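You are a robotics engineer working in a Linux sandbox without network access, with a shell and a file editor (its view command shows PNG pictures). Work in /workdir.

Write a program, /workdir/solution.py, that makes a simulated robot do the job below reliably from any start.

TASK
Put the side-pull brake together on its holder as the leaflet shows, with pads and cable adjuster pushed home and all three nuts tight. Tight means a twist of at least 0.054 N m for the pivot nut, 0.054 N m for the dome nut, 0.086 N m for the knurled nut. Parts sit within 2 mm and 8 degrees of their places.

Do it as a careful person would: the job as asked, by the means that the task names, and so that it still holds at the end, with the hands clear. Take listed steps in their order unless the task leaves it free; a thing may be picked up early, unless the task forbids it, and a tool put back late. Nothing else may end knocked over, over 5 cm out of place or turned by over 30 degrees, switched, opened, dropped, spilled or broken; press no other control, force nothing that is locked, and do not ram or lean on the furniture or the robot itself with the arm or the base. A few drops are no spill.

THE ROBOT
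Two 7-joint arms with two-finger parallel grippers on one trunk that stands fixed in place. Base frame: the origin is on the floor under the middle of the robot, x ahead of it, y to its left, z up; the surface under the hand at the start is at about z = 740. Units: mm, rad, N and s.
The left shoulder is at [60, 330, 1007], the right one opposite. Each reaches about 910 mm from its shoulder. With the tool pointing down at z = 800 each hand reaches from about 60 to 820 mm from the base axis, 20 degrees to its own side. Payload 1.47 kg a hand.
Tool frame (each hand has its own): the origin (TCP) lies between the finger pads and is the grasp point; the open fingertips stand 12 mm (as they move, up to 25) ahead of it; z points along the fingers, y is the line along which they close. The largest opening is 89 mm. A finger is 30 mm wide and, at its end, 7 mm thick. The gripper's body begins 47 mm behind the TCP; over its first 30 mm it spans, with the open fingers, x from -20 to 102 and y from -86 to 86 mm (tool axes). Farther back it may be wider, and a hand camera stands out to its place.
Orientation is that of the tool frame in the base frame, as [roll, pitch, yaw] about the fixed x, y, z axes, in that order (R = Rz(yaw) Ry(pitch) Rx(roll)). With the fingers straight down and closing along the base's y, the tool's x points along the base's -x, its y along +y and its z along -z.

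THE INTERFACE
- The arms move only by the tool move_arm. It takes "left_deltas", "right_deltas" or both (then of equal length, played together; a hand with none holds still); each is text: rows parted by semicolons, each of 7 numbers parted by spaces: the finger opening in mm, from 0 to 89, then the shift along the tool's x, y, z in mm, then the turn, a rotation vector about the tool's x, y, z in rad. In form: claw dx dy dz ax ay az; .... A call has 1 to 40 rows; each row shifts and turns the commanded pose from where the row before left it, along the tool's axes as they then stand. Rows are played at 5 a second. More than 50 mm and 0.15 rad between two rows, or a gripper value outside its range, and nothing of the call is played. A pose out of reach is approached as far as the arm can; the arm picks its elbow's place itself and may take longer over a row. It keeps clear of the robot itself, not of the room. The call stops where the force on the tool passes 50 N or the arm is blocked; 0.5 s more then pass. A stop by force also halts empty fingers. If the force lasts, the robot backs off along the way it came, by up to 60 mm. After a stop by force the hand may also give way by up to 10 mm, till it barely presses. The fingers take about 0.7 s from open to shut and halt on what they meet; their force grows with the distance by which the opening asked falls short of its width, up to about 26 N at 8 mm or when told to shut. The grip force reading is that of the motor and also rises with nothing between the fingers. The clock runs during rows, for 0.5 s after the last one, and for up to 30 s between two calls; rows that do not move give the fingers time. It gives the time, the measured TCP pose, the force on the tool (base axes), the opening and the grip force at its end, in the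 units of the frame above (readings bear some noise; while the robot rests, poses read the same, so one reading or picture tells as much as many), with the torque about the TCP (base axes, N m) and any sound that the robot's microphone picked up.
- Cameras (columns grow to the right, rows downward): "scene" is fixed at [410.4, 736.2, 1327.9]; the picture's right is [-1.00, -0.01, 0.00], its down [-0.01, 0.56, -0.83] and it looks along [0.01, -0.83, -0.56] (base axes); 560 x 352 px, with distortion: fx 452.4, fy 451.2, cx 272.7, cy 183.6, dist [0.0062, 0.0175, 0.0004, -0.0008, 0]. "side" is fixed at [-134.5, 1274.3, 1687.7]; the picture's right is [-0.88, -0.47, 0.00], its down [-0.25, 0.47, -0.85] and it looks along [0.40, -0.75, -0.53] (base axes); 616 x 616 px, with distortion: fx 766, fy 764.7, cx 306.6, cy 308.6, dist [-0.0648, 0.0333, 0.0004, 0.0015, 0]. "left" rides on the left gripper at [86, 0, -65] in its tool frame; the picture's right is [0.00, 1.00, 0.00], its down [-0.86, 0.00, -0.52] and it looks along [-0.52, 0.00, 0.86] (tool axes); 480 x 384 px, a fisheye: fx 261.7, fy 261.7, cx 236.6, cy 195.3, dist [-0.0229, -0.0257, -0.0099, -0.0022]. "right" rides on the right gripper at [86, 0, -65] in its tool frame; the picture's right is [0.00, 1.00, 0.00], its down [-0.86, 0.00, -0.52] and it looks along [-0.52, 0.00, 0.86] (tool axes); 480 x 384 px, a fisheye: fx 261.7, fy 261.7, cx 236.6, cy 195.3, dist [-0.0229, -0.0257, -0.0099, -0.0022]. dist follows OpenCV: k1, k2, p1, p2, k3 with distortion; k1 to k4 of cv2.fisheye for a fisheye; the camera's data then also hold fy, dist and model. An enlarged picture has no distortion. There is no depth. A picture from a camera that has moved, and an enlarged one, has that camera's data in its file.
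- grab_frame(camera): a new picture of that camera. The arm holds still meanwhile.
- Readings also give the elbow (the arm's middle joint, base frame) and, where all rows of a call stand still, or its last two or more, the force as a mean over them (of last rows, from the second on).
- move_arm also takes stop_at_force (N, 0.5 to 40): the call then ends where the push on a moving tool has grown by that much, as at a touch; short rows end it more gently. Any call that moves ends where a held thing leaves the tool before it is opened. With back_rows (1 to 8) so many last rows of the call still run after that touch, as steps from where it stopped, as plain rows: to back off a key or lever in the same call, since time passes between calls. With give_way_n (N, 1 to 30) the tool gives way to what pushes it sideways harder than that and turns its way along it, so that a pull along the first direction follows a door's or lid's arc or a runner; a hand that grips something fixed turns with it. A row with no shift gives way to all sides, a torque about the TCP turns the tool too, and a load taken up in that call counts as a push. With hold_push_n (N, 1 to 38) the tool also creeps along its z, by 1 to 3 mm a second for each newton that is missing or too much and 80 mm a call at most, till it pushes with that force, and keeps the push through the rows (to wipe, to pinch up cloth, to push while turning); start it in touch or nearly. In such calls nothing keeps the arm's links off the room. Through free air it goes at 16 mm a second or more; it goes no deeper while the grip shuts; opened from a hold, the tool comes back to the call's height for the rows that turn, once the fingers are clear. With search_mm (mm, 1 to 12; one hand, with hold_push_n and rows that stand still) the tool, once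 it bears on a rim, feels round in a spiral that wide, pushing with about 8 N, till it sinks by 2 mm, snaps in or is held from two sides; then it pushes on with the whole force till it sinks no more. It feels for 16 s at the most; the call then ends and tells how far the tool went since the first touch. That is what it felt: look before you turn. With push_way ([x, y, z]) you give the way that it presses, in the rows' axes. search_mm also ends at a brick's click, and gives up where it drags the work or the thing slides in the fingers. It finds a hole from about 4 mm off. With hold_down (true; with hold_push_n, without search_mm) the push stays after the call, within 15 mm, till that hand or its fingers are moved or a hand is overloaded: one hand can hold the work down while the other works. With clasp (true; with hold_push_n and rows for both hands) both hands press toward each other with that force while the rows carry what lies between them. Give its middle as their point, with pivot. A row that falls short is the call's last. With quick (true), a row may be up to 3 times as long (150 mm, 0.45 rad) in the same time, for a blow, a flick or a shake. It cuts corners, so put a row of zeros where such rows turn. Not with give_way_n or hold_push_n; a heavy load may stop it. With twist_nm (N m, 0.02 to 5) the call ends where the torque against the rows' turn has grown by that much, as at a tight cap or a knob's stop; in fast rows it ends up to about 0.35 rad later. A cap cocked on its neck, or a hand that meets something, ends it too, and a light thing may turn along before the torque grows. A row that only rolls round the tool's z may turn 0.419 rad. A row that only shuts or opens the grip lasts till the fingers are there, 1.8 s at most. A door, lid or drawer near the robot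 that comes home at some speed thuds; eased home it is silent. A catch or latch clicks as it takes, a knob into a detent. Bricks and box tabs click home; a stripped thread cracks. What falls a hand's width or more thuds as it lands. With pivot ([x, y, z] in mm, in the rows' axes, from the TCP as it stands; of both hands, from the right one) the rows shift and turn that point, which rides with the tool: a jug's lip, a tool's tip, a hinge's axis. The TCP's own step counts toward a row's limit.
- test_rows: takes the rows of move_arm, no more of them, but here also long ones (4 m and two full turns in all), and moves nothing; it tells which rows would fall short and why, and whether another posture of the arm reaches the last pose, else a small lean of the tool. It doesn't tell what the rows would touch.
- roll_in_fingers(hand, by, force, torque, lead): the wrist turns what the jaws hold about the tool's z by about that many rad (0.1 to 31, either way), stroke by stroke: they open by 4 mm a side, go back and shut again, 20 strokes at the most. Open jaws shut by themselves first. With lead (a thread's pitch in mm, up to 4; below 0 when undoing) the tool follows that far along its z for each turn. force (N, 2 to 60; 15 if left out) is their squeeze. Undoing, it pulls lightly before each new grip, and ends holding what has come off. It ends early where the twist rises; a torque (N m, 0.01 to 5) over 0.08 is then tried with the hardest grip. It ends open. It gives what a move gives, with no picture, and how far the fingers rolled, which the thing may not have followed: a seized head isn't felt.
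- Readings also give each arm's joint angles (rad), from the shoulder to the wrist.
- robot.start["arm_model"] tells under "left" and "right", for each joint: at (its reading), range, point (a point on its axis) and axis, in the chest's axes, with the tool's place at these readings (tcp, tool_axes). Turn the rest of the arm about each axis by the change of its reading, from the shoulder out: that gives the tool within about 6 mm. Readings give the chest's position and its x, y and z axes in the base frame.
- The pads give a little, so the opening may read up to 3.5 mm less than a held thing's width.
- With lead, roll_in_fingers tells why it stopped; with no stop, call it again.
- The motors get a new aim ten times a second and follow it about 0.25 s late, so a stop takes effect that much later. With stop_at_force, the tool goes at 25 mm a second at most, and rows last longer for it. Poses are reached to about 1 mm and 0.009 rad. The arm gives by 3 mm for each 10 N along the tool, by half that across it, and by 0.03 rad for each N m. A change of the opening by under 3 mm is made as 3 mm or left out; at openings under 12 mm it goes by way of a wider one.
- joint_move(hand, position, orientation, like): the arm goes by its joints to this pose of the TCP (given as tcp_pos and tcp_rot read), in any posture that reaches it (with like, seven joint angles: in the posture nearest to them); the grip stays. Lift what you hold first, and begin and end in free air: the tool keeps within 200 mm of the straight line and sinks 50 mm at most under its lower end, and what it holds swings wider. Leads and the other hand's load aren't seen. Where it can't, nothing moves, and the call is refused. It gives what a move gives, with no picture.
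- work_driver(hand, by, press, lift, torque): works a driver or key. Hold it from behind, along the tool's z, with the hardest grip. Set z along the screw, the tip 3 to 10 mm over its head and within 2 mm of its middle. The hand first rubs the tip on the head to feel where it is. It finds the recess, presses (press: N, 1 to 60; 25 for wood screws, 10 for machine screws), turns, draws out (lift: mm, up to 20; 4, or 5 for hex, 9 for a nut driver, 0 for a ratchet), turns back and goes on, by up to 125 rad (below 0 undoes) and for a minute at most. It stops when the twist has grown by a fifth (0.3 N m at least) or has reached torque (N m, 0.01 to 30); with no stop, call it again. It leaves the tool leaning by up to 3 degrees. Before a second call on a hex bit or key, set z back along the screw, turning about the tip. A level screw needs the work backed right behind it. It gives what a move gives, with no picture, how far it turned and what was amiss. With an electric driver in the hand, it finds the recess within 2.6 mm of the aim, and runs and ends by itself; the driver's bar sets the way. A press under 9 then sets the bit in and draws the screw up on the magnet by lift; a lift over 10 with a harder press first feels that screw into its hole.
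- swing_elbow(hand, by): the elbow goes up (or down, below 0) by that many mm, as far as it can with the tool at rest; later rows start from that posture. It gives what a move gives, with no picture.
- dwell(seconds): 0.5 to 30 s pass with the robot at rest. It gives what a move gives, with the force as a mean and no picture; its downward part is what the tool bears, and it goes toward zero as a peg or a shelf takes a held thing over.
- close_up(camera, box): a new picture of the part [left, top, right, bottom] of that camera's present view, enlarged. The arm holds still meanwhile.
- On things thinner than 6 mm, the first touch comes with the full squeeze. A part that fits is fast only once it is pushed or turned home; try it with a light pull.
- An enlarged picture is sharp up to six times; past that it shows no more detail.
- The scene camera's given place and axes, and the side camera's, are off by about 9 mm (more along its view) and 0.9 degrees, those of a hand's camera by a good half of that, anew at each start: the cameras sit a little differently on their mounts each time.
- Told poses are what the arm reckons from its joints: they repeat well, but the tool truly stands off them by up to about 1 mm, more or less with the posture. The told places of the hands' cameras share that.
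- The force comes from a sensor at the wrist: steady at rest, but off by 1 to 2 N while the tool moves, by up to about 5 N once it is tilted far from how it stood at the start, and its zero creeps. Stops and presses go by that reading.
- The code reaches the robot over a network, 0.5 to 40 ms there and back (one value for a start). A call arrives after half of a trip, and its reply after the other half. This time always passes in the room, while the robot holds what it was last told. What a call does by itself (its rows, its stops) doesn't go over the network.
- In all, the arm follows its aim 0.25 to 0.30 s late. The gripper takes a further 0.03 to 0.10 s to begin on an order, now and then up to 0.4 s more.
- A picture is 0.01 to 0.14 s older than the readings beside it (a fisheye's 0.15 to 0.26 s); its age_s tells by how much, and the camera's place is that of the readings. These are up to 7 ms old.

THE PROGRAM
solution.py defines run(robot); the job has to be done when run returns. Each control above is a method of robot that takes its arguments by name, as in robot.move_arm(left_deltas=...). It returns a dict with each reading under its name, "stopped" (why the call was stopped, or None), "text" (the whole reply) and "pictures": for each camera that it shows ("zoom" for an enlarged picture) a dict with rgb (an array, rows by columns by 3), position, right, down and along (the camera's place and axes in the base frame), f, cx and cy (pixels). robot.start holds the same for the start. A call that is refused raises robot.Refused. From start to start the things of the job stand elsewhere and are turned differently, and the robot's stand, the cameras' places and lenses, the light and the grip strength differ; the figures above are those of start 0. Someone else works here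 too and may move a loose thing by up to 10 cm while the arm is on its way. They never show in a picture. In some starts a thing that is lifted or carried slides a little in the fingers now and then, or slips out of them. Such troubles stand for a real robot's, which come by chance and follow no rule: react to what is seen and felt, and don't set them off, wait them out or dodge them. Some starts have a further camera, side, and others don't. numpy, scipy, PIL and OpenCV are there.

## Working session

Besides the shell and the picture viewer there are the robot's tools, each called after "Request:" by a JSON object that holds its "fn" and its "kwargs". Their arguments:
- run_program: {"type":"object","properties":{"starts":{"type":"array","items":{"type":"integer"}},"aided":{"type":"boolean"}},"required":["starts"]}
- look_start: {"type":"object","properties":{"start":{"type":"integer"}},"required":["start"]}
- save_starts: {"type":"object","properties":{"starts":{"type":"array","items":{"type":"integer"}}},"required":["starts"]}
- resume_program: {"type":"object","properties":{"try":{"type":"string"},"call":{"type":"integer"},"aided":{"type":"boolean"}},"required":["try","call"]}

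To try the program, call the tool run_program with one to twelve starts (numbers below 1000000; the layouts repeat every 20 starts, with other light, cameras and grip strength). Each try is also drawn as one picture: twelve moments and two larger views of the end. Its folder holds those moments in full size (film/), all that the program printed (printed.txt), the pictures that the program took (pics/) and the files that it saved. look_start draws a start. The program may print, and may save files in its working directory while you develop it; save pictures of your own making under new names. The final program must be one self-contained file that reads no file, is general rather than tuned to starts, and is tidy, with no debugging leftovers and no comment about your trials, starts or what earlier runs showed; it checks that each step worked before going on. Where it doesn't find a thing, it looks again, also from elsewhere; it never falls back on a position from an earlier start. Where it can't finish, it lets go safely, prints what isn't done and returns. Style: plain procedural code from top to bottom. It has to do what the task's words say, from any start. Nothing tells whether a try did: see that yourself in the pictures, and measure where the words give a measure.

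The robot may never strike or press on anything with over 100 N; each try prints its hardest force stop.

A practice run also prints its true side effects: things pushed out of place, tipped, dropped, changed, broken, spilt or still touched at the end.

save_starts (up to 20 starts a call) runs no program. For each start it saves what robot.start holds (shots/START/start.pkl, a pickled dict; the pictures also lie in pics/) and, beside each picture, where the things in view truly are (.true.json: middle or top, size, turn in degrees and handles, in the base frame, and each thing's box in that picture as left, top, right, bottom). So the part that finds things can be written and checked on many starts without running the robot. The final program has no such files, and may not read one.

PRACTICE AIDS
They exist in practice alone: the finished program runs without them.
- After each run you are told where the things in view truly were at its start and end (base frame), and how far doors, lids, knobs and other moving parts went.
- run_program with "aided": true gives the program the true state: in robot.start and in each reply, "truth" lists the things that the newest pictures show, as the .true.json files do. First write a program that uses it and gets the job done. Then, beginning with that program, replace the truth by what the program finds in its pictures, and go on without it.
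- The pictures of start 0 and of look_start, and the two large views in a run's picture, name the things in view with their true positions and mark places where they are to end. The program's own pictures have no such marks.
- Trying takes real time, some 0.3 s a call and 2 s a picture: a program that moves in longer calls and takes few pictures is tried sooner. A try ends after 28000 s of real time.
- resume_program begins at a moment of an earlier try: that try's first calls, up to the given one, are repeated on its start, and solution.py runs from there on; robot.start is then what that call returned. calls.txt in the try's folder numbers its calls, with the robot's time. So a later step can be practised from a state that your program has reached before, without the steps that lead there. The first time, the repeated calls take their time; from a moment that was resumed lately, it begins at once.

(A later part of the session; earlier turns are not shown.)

```bash
cd /workdir && cat src/i_job.py src/g_plan.py
```

```text
# ---------------------------------------------------------------- the job

def list_parts():
    """The parts in the leaflet's order: what carries each, its seat there, and how far it travels onto it."""
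    parts = {"holder": world.holder}
    stack = PLATE_TOP + np.cumsum([0, 8, 6, 2, 6, 2, 6, 2, 5])
    for name, kind, carrier, seat, travel in (
            ("pivot spacer", "spacer", "holder", shift(z=stack[0]), BOLT_TOP - stack[0]),
            ("return spring", "spring", "holder", shift(z=stack[1]), BOLT_TOP - stack[1]),
            ("first brass washer", "brass", "holder", shift(z=stack[2]), BOLT_TOP - stack[2]),
            ("red arm", "red", "holder", shift(z=stack[3]) @ turn(Z, 0.012), BOLT_TOP - stack[3]),
            ("nylon washer", "nylon", "holder", shift(z=stack[4]), BOLT_TOP - stack[4]),
            ("silver arm", "silver", "holder", shift(z=stack[5]) @ turn(Z, -0.012), BOLT_TOP - stack[5]),
            ("second brass washer", "brass", "holder", shift(z=stack[6]), BOLT_TOP - stack[6]),
            ("pivot nut", "nut", "holder", shift(z=stack[7]), BOLT_TOP - stack[7]),
            ("dome nut", "dome", "holder", shift(z=stack[8]), BOLT_TOP - stack[8]),
            ("red arm's pad", "pad", "red arm", shift(SHOE_X, 6.6 - SHOE_BACK, -14) @ turn(Z, -np.pi / 2), 32),
            ("silver arm's pad", "pad", "silver arm", shift(SHOE_X, SHOE_BACK - 6.6, -22) @ turn(Z, np.pi / 2), 32),
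            ("cable adjuster", "adjuster", "silver arm", shift(*BARREL[:3, 3]), 17.8),
            ("cable washer", "steel", "red arm", shift(*STUD, 6), STUD_TOP - 6),
            ("knurled nut", "knurled", "red arm", shift(*STUD, 8), STUD_TOP - 8)):
        home = shift(*PEGS[name], PEG_TOP) if name in PEGS else CRADLE if kind == "adjuster" else None
        parts[name] = SimpleNamespace(name=name, kind=kind, model=MODELS[kind], carrier=parts[carrier], seat=seat,
                                      back=X if kind == "adjuster" else Z, travel=travel, home=home, pose=home,
                                      last=None, tried=[], fitted=False)
    return list(parts.values())[1:]


def is_seated(part):
    if part.pose is None:
        return False
    aside, out = off_seat(part, part.pose[:3, 3])
    return aside < 2.5 and abs(out) < 1.5


def fit_part(part):
    """Takes a part, brings it to its seat, makes it fast there and looks whether it sits right."""
    plan = take(part)
    hand = plan.hand
    aside, out = off_seat(part, plan.pose[:3, 3])
    if aside < 2 and out < part.travel:
        way, zero = -(hand.site @ part.carrier.pose)[:3, :3] @ part.back, force(hand)
        seated = shift(*way * out) @ hand.aim
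    else:
        lift(plan, part)
        way, seated, zero = guide_in(plan, part)
    if part.kind in NUTS:
        if 2 < way @ (seated - hand.aim)[:3, 3] < part.travel - 2.4:
            slide(hand, way, shift(*-way * 1.5) @ seated, 0.8, 4, zero)
        screw_down(plan, part, seated, zero)
    elif slide_home(hand, way, seated, zero) > (6 if part.kind in PUSHED else 2.5):
        raise Trouble(f"the {part.name} sticks")
    if part.kind == "adjuster":
        press(hand, way, 8, zero)
    part.last, held = centre(part.model, seat_of(part)), hand.held
    let_go(hand)
    if part.kind == "pad":
        push_pad(hand, apply(seated @ held, 2 * part.model["middle"]))
    experiment(plan, part, seated, way, zero)
    part.pose = sight_fitted(hand, part, look(hand, apply(hand.site, part.last), part.model["radius"] + 20), [0])
    if not is_seated(part):
        part.pose = look_at_seat(hand, part)
    if not is_seated(part):
        raise Trouble(f"the {part.name} is not on its seat")


def add_part(part):
    """Sees to it that a part is fitted; one that only rests on its pin may have got there already."""
    if part.pose is None:
        locate(part)
    if part.kind in NUTS + PUSHED or not is_seated(part):
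        fit_part(part)
    seat = seat_of(part)
    part.pose, part.fitted = seat @ turn(Z, heading((inv(seat) @ part.pose)[:, 0])), True
    note("DONE", part.name)


def look_over(hand):
    """Measures the holder and the arms from above, and finds the holder anew if it has been moved."""
    for yaws in ((1.6, 0.8, 0), (0, 2.4, 3.1)):
        if view := go_look(hand, centre(HOLDER, world.holder.pose), 75, 200, yaws, 0.2):
            try:
                return sight_holder(hand, view)
            except Trouble:
                found = inv(hand.site) @ find_site(hand)[0]
                carry_along(world.holder, shift(*found[:2, 3]) @ turn(Z, heading(found[:, 0])))
    raise Trouble("the holder was not found")


def close_brake():
    """Swings the arms in toward the rim block, as the leaflet shows them, by the backs of the pads."""
    hand, arms = world.busy, [p for p in world.parts if p.kind in ARMS]
    for _ in range(3):
        site = look_over(hand)
        swings = [abs(apply(inv(world.holder.pose) @ arm.pose, (SHOE_X, 0, 0))[1]) for arm in arms]
        note("brake", np.round(swings, 2))
        if max(swings) < 0.9:
            return
        goals = [site @ world.holder.pose @ grip_frame((SHOE_X, 0, 58), yaw, 47, 3) for yaw in (0, 180)]
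        goal = min(goals, key=lambda T: awkwardness(hand, T))
        hand.opening = 60.0
        move(hand, *route(hand, hand.aim, raised(goal, 16)))
        if not approach(hand, goal, 2, 4):
            for opening in (54, 50.5, 47, 60):
                set_fingers(hand, opening)
        move(hand, raised(hand.aim, 30), step=10)
    raise Trouble("the arms do not stay by the rim block")


def get_clear(part):
    """After trouble: sets down what the hand still holds and takes it out of the way."""
    hand = world.busy
    if hand.held is not None:
        part.pose, part.last = None, centre(part.model, inv(hand.site) @ tool(hand) @ hand.held)
    if hand.held is not None and width(hand) > 4:
        if off_seat(part, part.last)[0] < 4:
            approach(hand, shift(*part.back * 22) @ hand.aim, 3, 15)
        move(hand, raised(hand.aim, 40), step=10)
        pose = frame(R=(inv(hand.site) @ hand.aim @ hand.held)[:3, :3])
        if part.home is None:
            spot = free_spot(relief(part), np.array([-110, hand.side * 40]), part.model["radius"] + 15)
            pose[:3, 3] = spot - np.r_[centre(part.model, pose)[:2], apply(pose, part.model["points"])[:, 2].min()]
        else:
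            pose[:3, 3] = part.home[:3, 3]
        put_down(hand, part, pose)
    elif hand.opening == 0:
        let_go(hand)
    elif hand.aim[2, 3] < 860:
        move(hand, hand.aim @ shift(z=-HOVER), step=10)


def insist(step, subject=None, tries=5):
    """Does a step; after trouble, gets clear and tries it again."""
    for left in reversed(range(tries)):
        try:
            return step(subject) if subject else step()
        except Trouble as trouble:
            note("TROUBLE", trouble)
            for _ in range(3):
                try:
                    get_clear(subject)
                    if step is add_part:
                        look_over(world.busy)
                    break
                except Trouble as again:
                    note("TROUBLE while getting clear", again)
            if not left:
                raise


def assemble():
    views = []
    for hand in world.hands:
        insist(calibrate, hand, 3)
        views += insist(survey, hand)
    find_leaflet(views)
    insist(lambda: search(views, world.parts))
    for part in world.parts:
        insist(add_part, part)
    insist(close_brake, tries=2)


def run(robot):
    world.robot, world.reply = robot, robot.start
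    world.holder = SimpleNamespace(name="holder", kind="holder", model=HOLDER, carrier=None, pose=np.eye(4), fitted=True)
    world.parts = list_parts()
    world.hands = [new_hand("right"), new_hand("left")]
    world.busy = world.hands[1]
    try:
        assemble()
    except Trouble as trouble:
        print(f"Not finished: {trouble}. Not fitted:", ", ".join(p.name for p in world.parts if not p.fitted) or "none")
    try:
        insist(park, world.busy, 3)
    except Trouble as trouble:
        print(f"The hand is not clear of the work: {trouble}.")


# ---------------------------------------------------------------- choosing grips

MAP_CORNER, MAP_SIZE = np.array([-340, -440]), (880, 640)

# Where a part may be gripped: the point between the pads, the heading of the fingers' flat side (degrees), the
# part's width there, how far the fingertips reach past the point, and a cost.
GRIPS = {
    "spacer": [((0, 0, 4), a, 18, 2.5, 0) for a in range(0, 180, 15)],
    "knurled": [((0, 0, 4), a, 16, 1.8, 0) for a in range(0, 180, 15)],
    "nut": [((0, 0, 2.5), a, 10, 1.6, 0) for a in (0, 60, 120)],
    "dome": [((0, 0, 2.5), a, 10, 1.6, 0) for a in (0, 60, 120)],
    "spring": [((1.4, 0, 3), 90, 18.8, 3, 0)],
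    "red": [((0, 0, 3), 76, 17.9, 3.8, 0), ((0.8, 29, 3), 93, 13.1, 3.8, 2),
            ((-7.6, -15.5, 3), 64, 17.3, 3.8, 1), ((-13.5, -23.3, 3), 44, 16.9, 3.8, 2)],
    "silver": [((-13.8, 23.2, 3), 137, 17, 3.8, 0), ((-18.5, 26.7, 3), 147, 17.5, 3.8, 1),
               ((25.5, 33, 3), 70, 13.6, 3.8, 1)],
    "pad": [((0, 0, 38), 90, 13, 4, 0)],
    "adjuster": [((17.2, 0, 0), 0, 13, 2.5, 0)],
}
for kind, across in (("brass", 16.6), ("nylon", 16.8), ("steel", 14.8)):
    GRIPS[kind] = [((0, 0, 1), a, across, depth, cost) for a in range(0, 180, 15) for depth, cost in ((3.3, 0), (1, 3))]


def relief(without):
    """Height maps of the site without one part: widened a little, and widened by a comfortable margin."""
    cells = np.mgrid[:MAP_SIZE[0], :MAP_SIZE[1]][::-1].transpose(1, 2, 0) + MAP_CORNER
    heights = floor_at(cells).astype(np.float32)
    shape = placed(world.holder.pose, HOLDER["shape"][1:]) + RACK["shape"]
    for part in world.parts:
        if part is not without and part.pose is not None:
            shape = shape + placed(part.pose, part.model["shape"])
    bands = [loft[k:k + 2].reshape(-1, 3) for loft in shape for k in range(len(loft) - 1)]
    tops = np.full(MAP_SIZE, -99, np.float32)
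    for band in sorted(bands, key=lambda b: b[:, 2].max()):
        cv2.fillConvexPoly(tops, cv2.convexHull(np.round(band[:, :2] - MAP_CORNER).astype(np.int32)), band[:, 2].max())
    heights = np.maximum(heights, tops)
    return [np.maximum(cv2.dilate(heights, cv2.getStructuringElement(cv2.MORPH_ELLIPSE, (n, n))),
                       leaflet_at(cells, margin)) for n, margin in ((3, 2), (9, 12))]


def overlap(heights, points):
    """How far points would have to rise to be clear of a height map."""
    cell = np.clip(np.round(points[:, 1::-1] - MAP_CORNER[::-1]).astype(int), 0, np.array(MAP_SIZE) - 1)
    return float((heights[cell[:, 0], cell[:, 1]] - points[:, 2]).max())


def crowding(maps, points):
    """The cost of how near the hand comes to other things."""
    tight, roomy = overlap(maps[0], points), overlap(maps[1], points)
    return 30 * max(tight - 0.3, 0) + 1.5 * max(tight + 1, 0) + 0.6 * min(max(roomy - max(tight, 0), 0), 8)


def awkwardness(hand, T):
    """The cost of a tool frame's lean and of its yaw."""
    lean = np.degrees(np.arccos(np.clip(-T[2, 2], -1, 1)))
    yaw = hand.side * yaw_of(hand, T)
    return (lean / 25) ** 2 + 100 * max(lean - 66, 0) + 3 * max(0.2 - yaw, 0) + 2 * max(yaw - 3.3, 0)


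def flipped(kind, T):
    middle = MODELS[kind]["middle"]
    return T @ shift(*middle) @ turn(X, np.pi) @ shift(*-middle)


def righted(kind, T):
    """The most upright of the poses that look the same as T."""
    if kind == "adjuster":
        up = T[2, :3]
        return T @ turn(X, np.arctan2(-up[1], up[2]))
    if T[2, 2] < 0 and kind not in ARMS + ("dome",):
        T = flipped(kind, T)
    if kind in ROUND and tilt(T) > 0.02:
        T = T @ turn(Z, heading(T[2, :2]))
    return T


def twins(kind, T):
    """Poses that look the same as T and give other slanted grips."""
    if kind in ROUND and tilt(T) < 0.1:
        return [T @ turn(Z, a) for a in np.arange(4) * np.pi / 4]
    return [T, flipped(kind, T)] if tilt(T) > 0.6 and kind not in ARMS + ("dome", "adjuster") else [T]


def grip_frame(point, yaw, gap, depth, pitch=0.0, roll=0.0, aside=0.0):
    angles = np.radians([yaw, pitch, roll])
    return (shift(*point) @ turn(Z, angles[0]) @ turn(Y, angles[1]) @ turn(X, angles[2]) @ DOWN
            @ shift(aside, 0, depth - tip(gap)))


def fitting_grips(kind):
    """Grips (tool frame in the part's frame, width, cost) with which a part can be fitted."""
    variants = [(0, 0, 0, 0)]
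    if kind in ARMS:
        variants += [(0, roll, 0, 2) for roll in (-12, 12)] + [(pitch, 0, 0, 3) for pitch in (-7, 7)]
    elif kind in WASHERS + ("spacer", "pad"):
        variants += [(0, 0, aside, 1.5 + abs(aside) / 6) for aside in (-11, -6, 6, 11)]
    return [(grip_frame(point, yaw + half, gap, depth, pitch, roll, aside), gap, cost + extra)
            for point, yaw, gap, depth, cost in GRIPS[kind] for half in (0, 180)
            for pitch, roll, aside, extra in variants]


def turning_grips(kind):
    """Slanted grips with which a part that lies on its side can be set upright."""
    spots = [(point, yaw, gap) for point, yaw, gap, _, _ in GRIPS[kind] if kind not in ROUND or yaw == 0]
    if kind == "pad":
        spots = [((0, 0, 32), 90, 13), ((2, 0, 32), 0, 11.5)]
    elif kind == "adjuster":
        spots = [((6.5, 0, 0), 0, 13)]
    elif kind in ("nut", "dome"):
        spots += [((0, 0, 2.5), a, 11.6) for a in (30, 90, 150)]
    return [(grip_frame(point, yaw + half, gap, depth, pitch, 0, aside), gap, abs(aside) / 12 + 4 - depth)
            for point, yaw, gap in spots for half in (0, 180) for pitch in range(-120, 121, 15)
            for depth in (3, 4) for aside in (-12.5, -8, 0, 8, 12.5)]


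def takeable(hand, pose, grips, maps):
    """The grips that reach a part at this pose, each with its opening and its cost."""
    found, points = [], {}
    for G, gap, cost in grips:
        T = pose @ G
        cost += awkwardness(hand, T)
        if cost < 40 and abs(T[2, 1]) < 0.6:
            for play, extra in ((4, 0), (2, 2.5)):
                opening = round(gap + 2 * play)
                if opening not in points:
                    points[opening] = hand_points(opening)
                found.append((cost + extra + crowding(maps, apply(T, points[opening])), G, gap, opening))
    return sorted((f for f in found if f[0] < 40), key=lambda f: f[0])[:80]


def seat_turns(part):
    """The poses on its seat that are all right for a part."""
    if part.kind in ROUND + NUTS:
        return [seat_of(part) @ turn(Z, a) for a in np.arange(24) * np.pi / 12]
    return [seat_of(part)]


def fitting_plans(hand, part, maps):
    """Ways for a hand to take a part and fit it."""
    plans, best_yaw = [], 3.1 if part.kind in NUTS and hand.side > 0 else 1.6
    for cost, G, gap, opening in takeable(hand, part.pose, fitting_grips(part.kind), maps):
        points = apply(G, hand_points(gap + 6))
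        options = []
        for S in seat_turns(part):
            lift = max(overlap(maps[0], apply(S, points)) + 0.5, 0) if part.kind in WASHERS else 0
            S = raised(S, min(lift, 3.5))
            yaw = hand.side * yaw_of(hand, S @ G)
            options.append((crowding(maps, apply(S, points)) + awkwardness(hand, S @ G) + abs(yaw - best_yaw), S))
        extra, S = min(options, key=lambda o: o[0])
        plans.append(SimpleNamespace(hand=hand, cost=cost + extra, pose=part.pose, grip=G, gap=gap, opening=opening,
                                     goal=S))
    return plans


def free_spot(maps, near, radius):
    """The nearest place on the bare board with room around it."""
    bare = (np.abs(maps[0]) < 0.01).astype(np.uint8)
    room = cv2.distanceTransform(bare, cv2.DIST_L2, 3)
    cells = np.argwhere(room >= min(radius, room.max()))[:, ::-1] + MAP_CORNER
    return np.r_[cells[np.linalg.norm(cells - near[:2], axis=1).argmin()], 0]


def turning_plans(hand, part, maps):
    """Ways for a hand to take a part and set it down upright, or so nearly that it tips the right way."""
    spot = free_spot(maps, centre(part.model, part.pose), part.model["radius"] + 22)
    leans, drop = {"pad": ((0,), 0.5), "dome": ((0, 15), 6)}.get(part.kind, ((0, 20, 40), 14))
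    plans, grips = [], turning_grips(part.kind)
    for pose, (cost, G, gap, opening) in [(pose, way) for pose in twins(part.kind, part.pose)
                                          for way in takeable(hand, pose, grips, maps)[:30]]:
        points = apply(G, hand_points(gap + 8))
        for lean in leans:
            U = swing(pose[:3, 2], Z) @ pose
            U = turn(unit(np.cross(Z, pose[:3, 2])), min(np.radians(lean), tilt(pose))) @ U
            options = []
            for a in np.arange(12) * np.pi / 6:
                S = turn(Z, a) @ U
                S = shift(*spot - np.r_[centre(part.model, S)[:2], apply(S, part.model["points"])[:, 2].min()]) @ S
                lift = max(overlap(maps[0], apply(S, points)) + 1, 0)
                outward = (S @ G)[:2, 2] @ unit((1, -0.5 * hand.side))
                options.append((lift / 2 + 50 * max(lift - drop, 0) + awkwardness(hand, S @ G) - 2 * outward
                                + crowding(maps, apply(raised(S, lift), points)), raised(S, lift)))
            for extra, S in sorted(options, key=lambda o: o[0])[:2]:
                plans.append(SimpleNamespace(hand=hand, cost=cost + extra + lean / 12, pose=pose, grip=G, gap=gap,
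                                             opening=opening, goal=S))
    return plans


def alike(hand, T, others):
    """How many of the pairs (hand, tool frame) are close to this one."""
    return sum(h is hand and np.linalg.norm(rotvec(inv(F) @ T)) < 0.3 and np.linalg.norm((F - T)[:3, 3]) < 30
               for h, F in others)


def choose(part, planner):
    """The cheapest plan that is in a hand's reach, or None; grips that have been tried count against a plan."""
    maps = relief(part)
    plans = []
    for hand in world.hands:
        across = max(-hand.side * apply(hand.site, centre(part.model, part.pose))[1], 0)
        for plan in planner(hand, part, maps):
            if plan.cost < 40:
                plan.cost += (across / 40 + 0.5 * (hand is not world.busy)
                              + 3 * alike(hand, hand.site @ plan.pose @ plan.grip, part.tried))
                plans.append(plan)
    failed = []
    for plan in sorted(plans, key=lambda p: p.cost):
        hand = plan.hand
        start, end = hand.site @ plan.pose @ plan.grip, hand.site @ plan.goal @ plan.grip
        if alike(hand, start, failed) or alike(hand, end, failed):
            continue
        take_turn(hand)
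        there = route(hand, hand.aim, start @ shift(z=-HOVER)) + [start]
        if not reachable(hand, there):
            failed.append((hand, start))
        elif not reachable(hand, there + route(hand, start, end)):
            failed.append((hand, end))
        else:
            part.tried.append((hand, start))
            note("PLAN", planner.__name__, part.name, hand.name, round(plan.cost, 1), plan.opening, plan.grip[:3, 3].round(1), "yaws", round(yaw_of(hand, start), 2), round(yaw_of(hand, end), 2), "leans", np.degrees(np.arccos(-np.clip([start[2, 2], end[2, 2]], -1, 1))).round(), "z", plan.goal[2, 3].round(1), "unreachable", len(failed))
            return plan
    note("no plan", planner.__name__, len(plans), len(failed))
    return None
```

```bash
cd /workdir && cat src/e_look.py src/f_find.py
```

```text
# ---------------------------------------------------------------- looking

def camera(hand):
    return tool(hand) @ hand.mount


def picture(hand, window):
    """An enlarged picture of a window of the hand's camera; also brings the tool's reading in line with it."""
    shot = world.robot.close_up(camera=hand.name, box=[float(v) for v in window])["pictures"]["zoom"]
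    u, _, v = np.linalg.svd(np.c_[shot["right"], shot["down"], shot["along"]])
    view = {key: shot[key] for key in ("rgb", "f", "cx", "cy")}
    view.update(told=frame(shot["position"], u @ v), opening=width(hand))
    view["cam"] = view["told"] @ hand.lens
    view["tool"] = view["cam"] @ inv(hand.mount)
    before, told = tool(hand), told_tool(hand)
    hand.bias = frame(view["tool"][:3, 3] - told[:3, 3], view["tool"][:3, :3] @ told[:3, :3].T)
    hand.aim = tool(hand) @ inv(before) @ hand.aim
    return view


def look(hand, point, half):
    """An enlarged picture of about half mm to each side of a point."""
    lens = hand.fisheye
    at = apply(inv(camera(hand)), point)
    angle = np.arctan2(np.hypot(at[0], at[1]), at[2])
    radius = lens["f"] * angle * (1 + lens["dist"][0] * angle ** 2 + lens["dist"][1] * angle ** 4)
    rows, columns = lens["rgb"].shape[:2]
    reach = float(np.clip(lens["f"] * half / np.linalg.norm(at), 36, rows / 2 - 20))
    u, v = np.clip(unit(at[:2]) * radius + (lens["cx"], lens["cy"]), reach, (columns - reach, rows - reach))
    return picture(hand, (u - reach, v - reach, u + reach, v + reach))


def own_fingers(hand, view):
    """The hand's fingers as covers for outline."""
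    if "fingers" not in view:
        view["fingers"] = [finger_model(view["opening"]), knuckle_model(view["opening"])]
        for model in view["fingers"]:
            model["slack"] = -0.5
    return [(model, inv(hand.mount)) for model in view["fingers"]]


def vantage(hand, point, yaw, distance, lean=0.0, above=0.25):
    """The tool frame from which the camera sees point at this distance, a little clear of the fingers."""
    T = turn(Z, yaw) @ turn(Y, lean) @ DOWN
    return shift(*point - apply(T @ hand.mount, distance * unit((0, -above, 1)))) @ T


def go_look(hand, point, half, distance=220.0, yaws=(0, 0.8, 1.6, 2.4, 3.1), above=0.25):
    """Takes the open hand to the first vantage in reach and looks at a point of the site; None if there is none."""
    take_turn(hand)
    point = apply(hand.site, point)
    for lean in (0.0, -0.25):
        for yaw in yaws:
            goals = route(hand, hand.aim, vantage(hand, point, hand.side * yaw, distance, lean, above))
            if clear_of_leaflet(hand, goals[-1]) and reachable(hand, goals):
                move(hand, goals[0])
                hand.opening = 89.0
                move(hand, *goals[1:])
                return look(hand, point, half)
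    return None


def chroma(rgb):
    """Lightness, red over green and green over blue, as logarithms."""
    c = np.log(cv2.GaussianBlur(rgb.astype(np.float32), (0, 0), 1.0) + 12)
    return np.stack([c.mean(2), c[..., 0] - c[..., 1], c[..., 1] - c[..., 2]], -1)


def spot_holder(view, top):
    """The middle and the heading of the blue plate in a wide view, or None."""
    c = chroma(view["rgb"])
    blue = cv2.morphologyEx((c[..., 1] + c[..., 2] < -0.25).astype(np.uint8), cv2.MORPH_OPEN, np.ones((3, 3)))
    best = None
    for contour in cv2.findContours(blue, cv2.RETR_EXTERNAL, cv2.CHAIN_APPROX_NONE)[0]:
        points = on_level(view, contour[:, 0], top)[:, :2].astype(np.float32)
        middle, size, angle = cv2.minAreaRect(points)
        misfit = abs(min(size) - 126) + abs(max(size) - 138) + 100 * (1 - cv2.contourArea(points) / max(np.prod(size), 1))
        if misfit < 45 and (best is None or misfit < best[0]):
            best = misfit, np.array(middle), np.radians(angle + (90 if size[0] > size[1] else 0))
    return best and best[1:]


def find_site(hand):
    """Roughly where the holder stands, looked for from above."""
    board_top = 740 + BOARD_THICK
    for x, y in ((400, 60), (320, 160), (480, 160), (400, -80)):
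        move(hand, stance((x, hand.side * y, 1020), 0))
        seen = spot_holder(picture(hand, (60, 5, 415, 360)), board_top + PLATE_TOP)
        if seen is None:
            continue
        view = look(hand, (*seen[0], board_top + PLATE_TOP), 105)
        tries = []
        for angle in seen[1] + np.arange(4) * np.pi / 2:
            S = shift(*seen[0], board_top) @ turn(Z, angle) @ shift(14, -6)
            q, quality = fit(lambda q: [(view, HOLDER, inv(view["cam"]) @ S @ nudge(q), own_fingers(hand, view))],
                             np.zeros(6), (8, 8, 8, 0.01, 0.01, 0.05), (40, 30, 20, 14, 9, 6, 4, 3))
            tries.append((quality, S @ shift(*q[:3]) @ turn(Z, q[5])))
        quality, S = max(tries, key=lambda t: t[0])
        if quality > 0.55:
            return S, view
    raise Trouble("the holder was not found")


def calibrate(hand):
    """Finds how the camera really sits on the hand, from the holder seen all round and from the fingers."""
    take_turn(hand)
    S, first = find_site(hand)
    middle = apply(S, (-14, 6, 25))
    holder_views, finger_views = [first], []
    for yaw, distance, opening in ((0, 210, 89), (1.5, 260, 60), (3.0, 210, 30)):
        goal = vantage(hand, middle, hand.side * yaw, distance)
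        if reachable(hand, [goal]):
            hand.opening = opening
            move(hand, goal)
            holder_views.append(look(hand, middle, 90))
            finger_views.append(look(hand, apply(tool(hand), (0, 0, tip(opening))), 18 + opening / 2))
    if len(finger_views) < 2:
        raise Trouble("the holder could not be seen from all round")
    fingers = [(finger_model(v["opening"]), knuckle_model(v["opening"])) for v in finger_views]

    # The parameters: the camera's error (6), the site's (4), the fingers' (3) and that of each posture (3 each).
    def holder_sights(q):
        site = S @ shift(*q[6:9]) @ turn(Z, q[9])
        return [(v, HOLDER, inv(shift(*error) @ v["told"] @ nudge(q[:6])) @ site, own_fingers(hand, v))
                for v, error in zip(holder_views, q[13:].reshape(-1, 3))]

    def finger_sights(q):
        T = inv(shift(*q[10:13]) @ LENS @ nudge(q[:6]))
        return [(v, f, T, [(k, T)]) for v, (f, k) in zip(finger_views, fingers)]

    spread = np.r_[8, 8, 8, 0.01, 0.01, 0.01, 10, 10, 10, 0.02, 1.5, 0.5, 1.5, np.full(3 * len(holder_views), 0.3)]
    q, _ = fit(holder_sights, 0 * spread, spread, (60, 45, 30, 20, 14, 9, 6), 8)
    # Turning about the upright leaves the camera's height on the hand open; only the fingers show it.
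    higher = np.zeros(len(q))
    higher[:3], higher[8] = -LENS[2, :3], 1
    tries = [fit(lambda h: finger_sights(q + h * higher), [start], [4], (14, 9, 6), 8) for start in range(-32, 33, 4)]
    q = q + max(tries, key=lambda t: t[1])[0] * higher
    hand.mount = LENS @ nudge(q[:6])
    q, quality = fit(lambda q: holder_sights(q) + finger_sights(q), q, spread, (16, 11, 7, 5, 3, 3), 6)
    quality = min(quality, fit(finger_sights, q, 1e-3 * spread, (3,))[1])
    note("calibrated", hand.name, len(holder_views), (q[:13] * np.r_[1, 1, 1, 1e3, 1e3, 1e3, 1, 1, 1, 1e3, 1, 1, 1]).round(1), round(quality, 2), (S @ shift(*q[6:9]))[:3, 3].round(2))
    if quality < 0.35:
        raise Trouble("the camera could not be calibrated")
    hand.lens, hand.mount = nudge(q[:6]), shift(*q[10:13]) @ LENS @ nudge(q[:6])
    hand.site = S @ shift(*q[6:9]) @ turn(Z, q[9])
    grid = np.mgrid[-170:91:10, -230:231:10, 0:1].reshape(3, -1).T
    grid = apply(hand.site, grid[np.abs(grid[:, :2] - (-14, 6)).max(1) > 85])
    samples = []
    for view in holder_views + [look(hand, middle, 130)]:
        uv = pixels(dict(view, cam=view["told"] @ hand.lens), grid).astype(int)
        uv = uv[((uv >= 0) & (uv < view["rgb"].shape[1::-1])).all(1)]
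        samples.append(chroma(view["rgb"])[uv[:, 1], uv[:, 0]])
    hand.board = np.median(np.concatenate(samples), 0)


# ---------------------------------------------------------------- finding parts

def ramp(value, none, full):
    return np.clip((value - none) / (full - none), 0, 1)


def likeness(hand, view, colour):
    """How much each pixel looks like a colour, judged against the board's colour."""
    if colour not in view:
        light, red, yellow = np.moveaxis(chroma(view["rgb"]) - hand.board, 2, 0)
        warm = red + yellow
        not_blue = ramp(warm, -0.85, -0.68)
        if colour == "red":
            share = ramp(red - 0.5 * yellow, 0.25, 0.5)
        elif colour == "brass":
            share = ramp(yellow - 0.5 * np.abs(red), 0.04, 0.22)
        elif colour == "grey":
            share = ramp(warm, -0.12, -0.32) * not_blue * ramp(red, 0.1, 0) * ramp(light, -0.45, -0.05)
        else:
            share = np.minimum(ramp(warm, -0.05, -0.22) * not_blue * ramp(light, -0.1, -0.35),
                               ramp(-light / 0.35 - warm / 0.2, 2.1, 4.0))
        view[colour] = share.astype(np.float32)
    return view[colour]


def site_in(hand, view):
    return inv(view["cam"]) @ hand.site


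def paint(canvas, view, shape, T, scale=1.0, corner=(0, 0)):
    """Fills the silhouette of a shape whose frame in the camera's frame is T."""
    for loft in shape:
        seen = apply(T, loft)
        if seen[..., 2].min() > 10:
            uv = np.round((project(view, seen) - corner) * scale * 8).astype(np.int32)
            for k in range(len(uv) - 1):
                cv2.fillConvexPoly(canvas, cv2.convexHull(uv[k:k + 2].reshape(-1, 2)), 1, cv2.LINE_8, 3)
    return canvas


def covers(hand, view, part, near, radius):
    """The things that may hide a part: the fingers, the holder and the parts within radius of a place."""
    C = site_in(hand, view)
    return own_fingers(hand, view) + [
        (p.model, C @ p.pose) for p in [world.holder] + world.parts if p is not part and p.pose is not None
        and np.linalg.norm(centre(p.model, p.pose) - near) < p.model["radius"] + radius]


def centre(model, T):
    return apply(T, model["middle"])


def unexplained(hand, view, colour, known):
    """The likeness of a colour, without the known things."""
    mask = np.zeros(view["rgb"].shape[:2], np.uint8)
    for model, T in known:
        shape = model["shape"][1:] if model is HOLDER else model["shape"]
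        paint(mask, view, shape, T)
    return likeness(hand, view, colour) * (1 - cv2.dilate(mask, np.ones((5, 5))))


def contrast_mask(inside, border):
    """Weights that give the mean within a silhouette less the mean just around it."""
    around = cv2.dilate(inside, cv2.getStructuringElement(cv2.MORPH_ELLIPSE, (2 * border + 1,) * 2)) - inside
    return (inside / max(inside.sum(), 1) - around / max(around.sum(), 1)).astype(np.float32)


def refine(hand, part, pose, views, spread, reaches=(8, 5, 3, 3), colour=None):
    """Fits a part's pose on the site to views; spread is along and about the site's axes."""
    middle = centre(part.model, pose)
    known = [covers(hand, view, part, middle, part.model["radius"] + 40) + [(SLAB, site_in(hand, view))]
             for view in views]

    def moved(q):
        return shift(*middle) @ nudge(q) @ shift(*-middle) @ pose

    q, quality = fit(lambda q: [(v, part.model, site_in(hand, v) @ moved(q), k) for v, k in zip(views, known)],
                     np.zeros(6), spread, reaches, 7 if colour else 4, colour)
    return moved(q), quality


def colour_match(hand, part, pose, views):
    """How well a part's silhouette stands out in its colour, from about 0 to 1."""
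    scores = []
    for view in views:
        T = site_in(hand, view) @ pose
        inside = paint(np.zeros(view["rgb"].shape[:2], np.uint8), view, part.model["painted"], T)
        weights = contrast_mask(inside, int(2 * view["f"] / np.linalg.norm(T[:3, 3])) + 1)
        known = covers(hand, view, part, centre(part.model, pose), part.model["radius"] + 40)
        scores.append((weights * unexplained(hand, view, COLOURS[part.kind], known)).sum())
    return float(np.mean(scores))


def judge(hand, part, pose, views, spread, reaches=(12, 8, 5, 3, 3)):
    """A fitted pose and a score of how well both the edges and the colour agree with it."""
    pose, quality = refine(hand, part, pose, views, spread, reaches)
    return pose, np.sqrt(quality * max(colour_match(hand, part, pose, views), 0))


def rough_poses(hand, part, views, guess, upset):
    """The best places near guess for each way in which a part may lie, best first."""
    model = part.model
    pitch, reach = model["radius"] / 20, 14 + model["radius"] / 3
    top = 50 if floor_at(guess) > 0 else 17
    steps = np.arange(-reach, reach, max(pitch, 1.0))
    grid = np.stack(np.meshgrid(guess[0] + steps, guess[1] + steps, np.arange(-10, top, max(pitch, 1.5))), -1)
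    grid = grid.reshape(-1, 3)
    foot = np.r_[guess[:2], floor_at(guess)]
    afloat = 0 if part.kind in ARMS else 0.1 * ramp(np.abs(grid[:, 2] - floor_at(grid)), 1.5, 5)
    poses = []
    for T in resting_turns(part.kind, upset):
        low = apply(T, model["points"])[:, 2].min()
        poses.append(shift(*foot - np.r_[centre(model, T)[:2], low]) @ T)
    maps = []
    for view in views:
        C = site_in(hand, view)
        scale = np.linalg.norm(apply(C, foot)) / view["f"] / pitch
        offsets = np.round((project(view, apply(C, grid)) - project(view, apply(C, foot))) * scale).astype(int)
        first = offsets.min(0)
        corner = project(view, apply(C, foot + Z * min(model["radius"], 16))) - 36 / scale
        share = unexplained(hand, view, COLOURS[part.kind], covers(hand, view, part, foot, model["radius"] + 70))
        share = cv2.GaussianBlur(share, (0, 0), 0.4 / scale)
        crop = cv2.warpAffine(share, np.c_[np.eye(2) * scale, -corner * scale - first],
                              [int(n) for n in offsets.max(0) - first + 72])
        maps.append((view, C, scale, corner, crop, offsets - first))
    found = []
    for T in poses:
        total = -afloat * len(views)
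        for view, C, scale, corner, crop, offsets in maps:
            inside = paint(np.zeros((72, 72), np.uint8), view, model["painted"], C @ T, scale, corner)
            total = total + cv2.matchTemplate(crop, contrast_mask(inside, 3), cv2.TM_CCORR)[offsets[:, 1], offsets[:, 0]]
        found.append((total.max() / len(views), shift(*grid[total.argmax()] - foot) @ T))
    return sorted(found, key=lambda f: -f[0])


def clearance(part, pose):
    """How far a part is over the floor or the peg that it would rest on."""
    points = apply(pose, part.model["points"])
    gaps = [(points[:, 2] - floor_at(points)).min()]
    if any(np.linalg.norm(centre(part.model, pose)[:2] - peg) < 14 for peg in PEGS.values()):
        gaps += [points[:, 2].min() - PEG_TOP, points[:, 2].min() - PEG_TOP - 4]
    return min(gaps, key=abs)


def recognise(hand, part, views, guess, upset=False):
    """The likeliest pose of a part near guess, and a score that is over about 0.45 where it is the part."""
    best, tried = (0.0, None), []
    for rough, pose in rough_poses(hand, part, views, guess, upset):
        face = 0 if part.kind in ARMS else tuple(pose[2, :3].round(1))
        if rough < 0.15 or tried.count(face) >= {"spring": 24, "red": 8, "silver": 8}.get(part.kind, 3):
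            continue
        tried.append(face)
        if part.kind in ARMS:
            pose, _ = refine(hand, part, pose, views, (4, 4, 4, 0.2, 0.2, 0.2), (26, 18, 12, 8), COLOURS[part.kind])
        pose, score = judge(hand, part, pose, views, (3, 3, 3, 0.12, 0.12, 0.15), (14, 10, 7, 5, 3, 3))
        if part.kind not in ARMS:
            score *= 1 - 0.2 * ramp(abs(clearance(part, pose)), 2, 6)
        best = max(best, (score, pose), key=lambda b: b[0])
    return best


def settled(hand, part, pose, views):
    """The pose of a small part, made to rest exactly on what is under it and fitted again."""
    pose = righted(part.kind, pose)
    if part.kind in ARMS:
        return pose
    middle = centre(part.model, pose)
    upright = tilt(pose) < (0.06 if part.kind == "pad" else 0.14)
    rest = shift(*middle) @ swing(pose[:3, 2], Z) @ shift(*-middle) @ pose if upright else pose
    gap, lean = clearance(part, rest), 1e-5 if upright else 0.05
    if abs(gap) > 3.5:
        return pose
    return refine(hand, part, raised(rest, -gap), views, (2, 2, 1e-3, lean, lean, 0.05))[0]


def blobs(hand, view, colour, radius):
    """Places (strength, point) where something of a colour and about this radius lies that isn't known yet."""
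    known = covers(hand, view, None, np.zeros(3), 1000)
    if world.leaflet is not None:
        known.append((LEAFLET, site_in(hand, view) @ world.leaflet))
    per_mm = view["f"] / (view["cam"][2, 3] - hand.site[2, 3])

    def disc(mm):
        return cv2.getStructuringElement(cv2.MORPH_ELLIPSE, (int(mm * per_mm) | 1,) * 2)

    share = cv2.morphologyEx(unexplained(hand, view, colour, known), cv2.MORPH_OPEN, disc(2.5))
    share = share - cv2.morphologyEx(likeness(hand, view, colour), cv2.MORPH_OPEN, disc(28))
    size = min(0.45 * radius, 17)
    share = cv2.GaussianBlur(np.maximum(share, 0), (0, 0), size * per_mm) * max(size / 8, 1)
    peaks = np.argwhere((share >= cv2.dilate(share, disc(3 * size))) & (share > 0.12))
    points = apply(inv(hand.site), on_level(view, peaks[:, ::-1], hand.site[2, 3] + 5))
    return [(share[v, u] * (0.4 if leaflet_at(p, 4) > -BOARD_THICK else 1), p) for (v, u), p in zip(peaks, points)
            if BOARD[0] - 68 < p[0] < BOARD[1] + 140 and 8 < min(u, v) and max(u, v) < len(share) - 8]


def nearest_hand(place):
    y = apply(world.hands[0].site, place)[1]
    return max(world.hands, key=lambda hand: hand.side * y + 100 * (hand is world.busy))


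def examine(wanted, place, upset):
    """Looks closely at a place from several sides and takes note of the wanted part that lies there, if one does."""
    hand, views = nearest_hand(place), []
    half = max(part.model["radius"] for part in wanted) + 30
    kinds = {part.kind: part for part in reversed(wanted)}
    score = 0
    for yaws in ((0, 0.5, 3.1), (1.9, 1.5, 2.4, 1.1), (3.4, 3.0, 2.6, 0.9)):
        views += filter(None, [go_look(hand, place, half, 220, yaws, 0.1)])
        if len(views) < 2:
            continue
        results = [(*recognise(hand, part, views, place), part) for part in kinds.values()]
        if upset:
            results += [(*recognise(hand, part, views, place, True), part) for part in kinds.values() if part.kind in ARMS]
        score, pose, part = max(results, key=lambda r: r[0])
        note("examined", hand.name, place.round(), [(r[2].kind, round(r[0], 2)) for r in results], views[-1]["n"])
        if not 0.3 < score < 0.62:
            break
    if score < 0.42:
        return
    rivals = {p.kind: p for p in world.parts if not p.fitted and COLOURS[p.kind] == COLOURS[part.kind]
              and p.kind not in (*kinds, *ARMS) and part.kind not in ARMS}
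    if all(recognise(hand, rival, views, place)[0] < score + 0.08 for rival in rivals.values()):
        part.pose = settled(hand, part, pose, views)
        note("  found", part.name, apply(hand.site, centre(part.model, part.pose)).round(1), round(np.degrees(tilt(part.pose))))


def survey(hand, places=None, yaws=(0, 0.8, 1.6, 2.4, 3.1)):
    """Wide views of some places, or of the hand's half of the table."""
    places = places or [(x, hand.side * y, 0) for x, y in ((75, 90), (75, 280), (-125, 280), (-125, 90))]
    return [(hand, view) for view in (go_look(hand, place, 135, 340, yaws, 0.3) for place in places) if view]


def find_leaflet(views):
    """Notes where the leaflet stands, from the edges of its bright face."""
    def sights(q):
        T = shift(q[0], q[1], -BOARD_THICK) @ turn(Z, q[2])
        return [(view, LEAFLET, site_in(hand, view) @ T, own_fingers(hand, view)) for hand, view in views]

    for hand, view in views:
        view["bright"] = ramp(chroma(view["rgb"])[..., 0] - hand.board[0], -0.6, 0.1).astype(np.float32)
    rough = [fit(sights, (x, y, 0), (20, 20, 0.1), (60, 40, 25, 12), 16, "bright")
             for x in (145, 175) for y in range(-120, 121, 40)]
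    q = max(rough, key=lambda t: t[1])[0]
    q, quality = fit(sights, q, (5, 5, 0.02), (12, 8, 5, 3), 8)
    note("leaflet", q.round(2), round(quality, 2), [round(r[1], 2) for r in rough])
    if quality > 0.5:
        world.leaflet = shift(q[0], q[1], -BOARD_THICK) @ turn(Z, q[2])


def search(views, wanted, thorough=False):
    """Looks closely at whatever in the wide views might be one of the wanted parts."""
    for colour in ("brass", "black", "grey", "red"):
        seen = []
        while len(seen) < 5 and (missing := [p for p in wanted if p.pose is None and COLOURS[p.kind] == colour]):
            radii = {60 if p.kind in ARMS else min(p.model["radius"], 12) for p in missing}
            found = [(strength, point) for hand, view in views for radius in radii
                     for strength, point in blobs(hand, view, colour, radius)
                     if (thorough or strength > 0.25) and all(np.linalg.norm(point - p) > 14 for p in seen)]
            if not found:
                break
            note("blobs", colour, [(round(s, 2), p[:2].round()) for s, p in sorted(found, key=lambda b: -b[0])[:4]])
            seen.append(max(found, key=lambda blob: blob[0])[1])
            examine(missing, seen[-1], thorough)


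def seat_of(part):
    return part.carrier.pose @ part.seat


def off_seat(part, point):
    """How far a point is from the line along which a part goes onto its seat, and how far back along it."""
    offset = apply(inv(part.carrier.pose), point) - part.seat[:3, 3]
    return np.linalg.norm(np.cross(offset, part.back)), offset @ part.back


def sight_fitted(hand, part, view, outs):
    """The pose of a part on its pin or in its slot, tried at these distances from its seat; None if it isn't there."""
    tries = []
    for out in outs:
        for angle in (0, 0.35, 0.7) if part.kind in ("nut", "dome") else (0,):
            pose = part.carrier.pose @ shift(*part.back * out) @ part.seat @ turn(Z, angle)
            spread = np.r_[0.7 + 0.8 * part.back, 0.02, 0.08 if part.kind == "adjuster" else 0.02,
                           0.15 if part.kind in NUTS else 0.03]
            pose, quality = refine(hand, part, pose, [view], spread, (12, 8, 5, 3, 3))
            inside = paint(np.zeros(view["rgb"].shape[:2], np.uint8), view, part.model["painted"], site_in(hand, view) @ pose)
            colour = (likeness(hand, view, COLOURS[part.kind]) * inside).sum() / max(inside.sum(), 1)
            tries.append((np.sqrt(quality * colour), pose))
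    score, pose = max(tries, key=lambda t: t[0])
    note("seat", part.name, round(score, 2), (inv(seat_of(part)) @ pose)[:3, 3].round(2), np.degrees(rotvec(inv(seat_of(part)) @ pose)).round(1), view["n"])
    return pose if score > 0.35 else None


def look_at_seat(hand, part):
    """Looks for a part on or over its seat from two sides."""
    for yaws in ((1.6, 1.1, 2.1), (0, 3.1, 0.5)):
        view = go_look(hand, centre(part.model, seat_of(part)), part.model["radius"] + 25, 170, yaws, 0.2)
        pose = view and sight_fitted(hand, part, view, np.arange(0, part.travel, 2.5))
        if pose is not None:
            return pose
    return None


def locate(part):
    """Finds a part again: on its seat or close to where it last was, else anywhere on the table."""
    hands = world.hands
    if part.last is not None:
        hand = nearest_hand(part.last)
        hands = sorted(hands, key=lambda h: h is not hand)
        place = np.r_[part.last[:2], floor_at(part.last) + 5]
        if np.linalg.norm((part.last - centre(part.model, seat_of(part)))[:2]) < 30:
            part.pose = look_at_seat(hand, part)
        else:
            examine([part], place, True)
        if part.pose is None:
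            search(survey(hand, [place]), [part], part.kind in ARMS)
    for yaws, thorough in (((0, 0.8, 1.6, 2.4, 3.1), part.kind in ARMS), ((2.4, 1.6, 3.1, 0.8), True)):
        for hand in hands:
            if part.pose is None:
                search(survey(hand, None, yaws), [part], thorough)
    if part.pose is None:
        raise Trouble(f"the {part.name} was not found")
```

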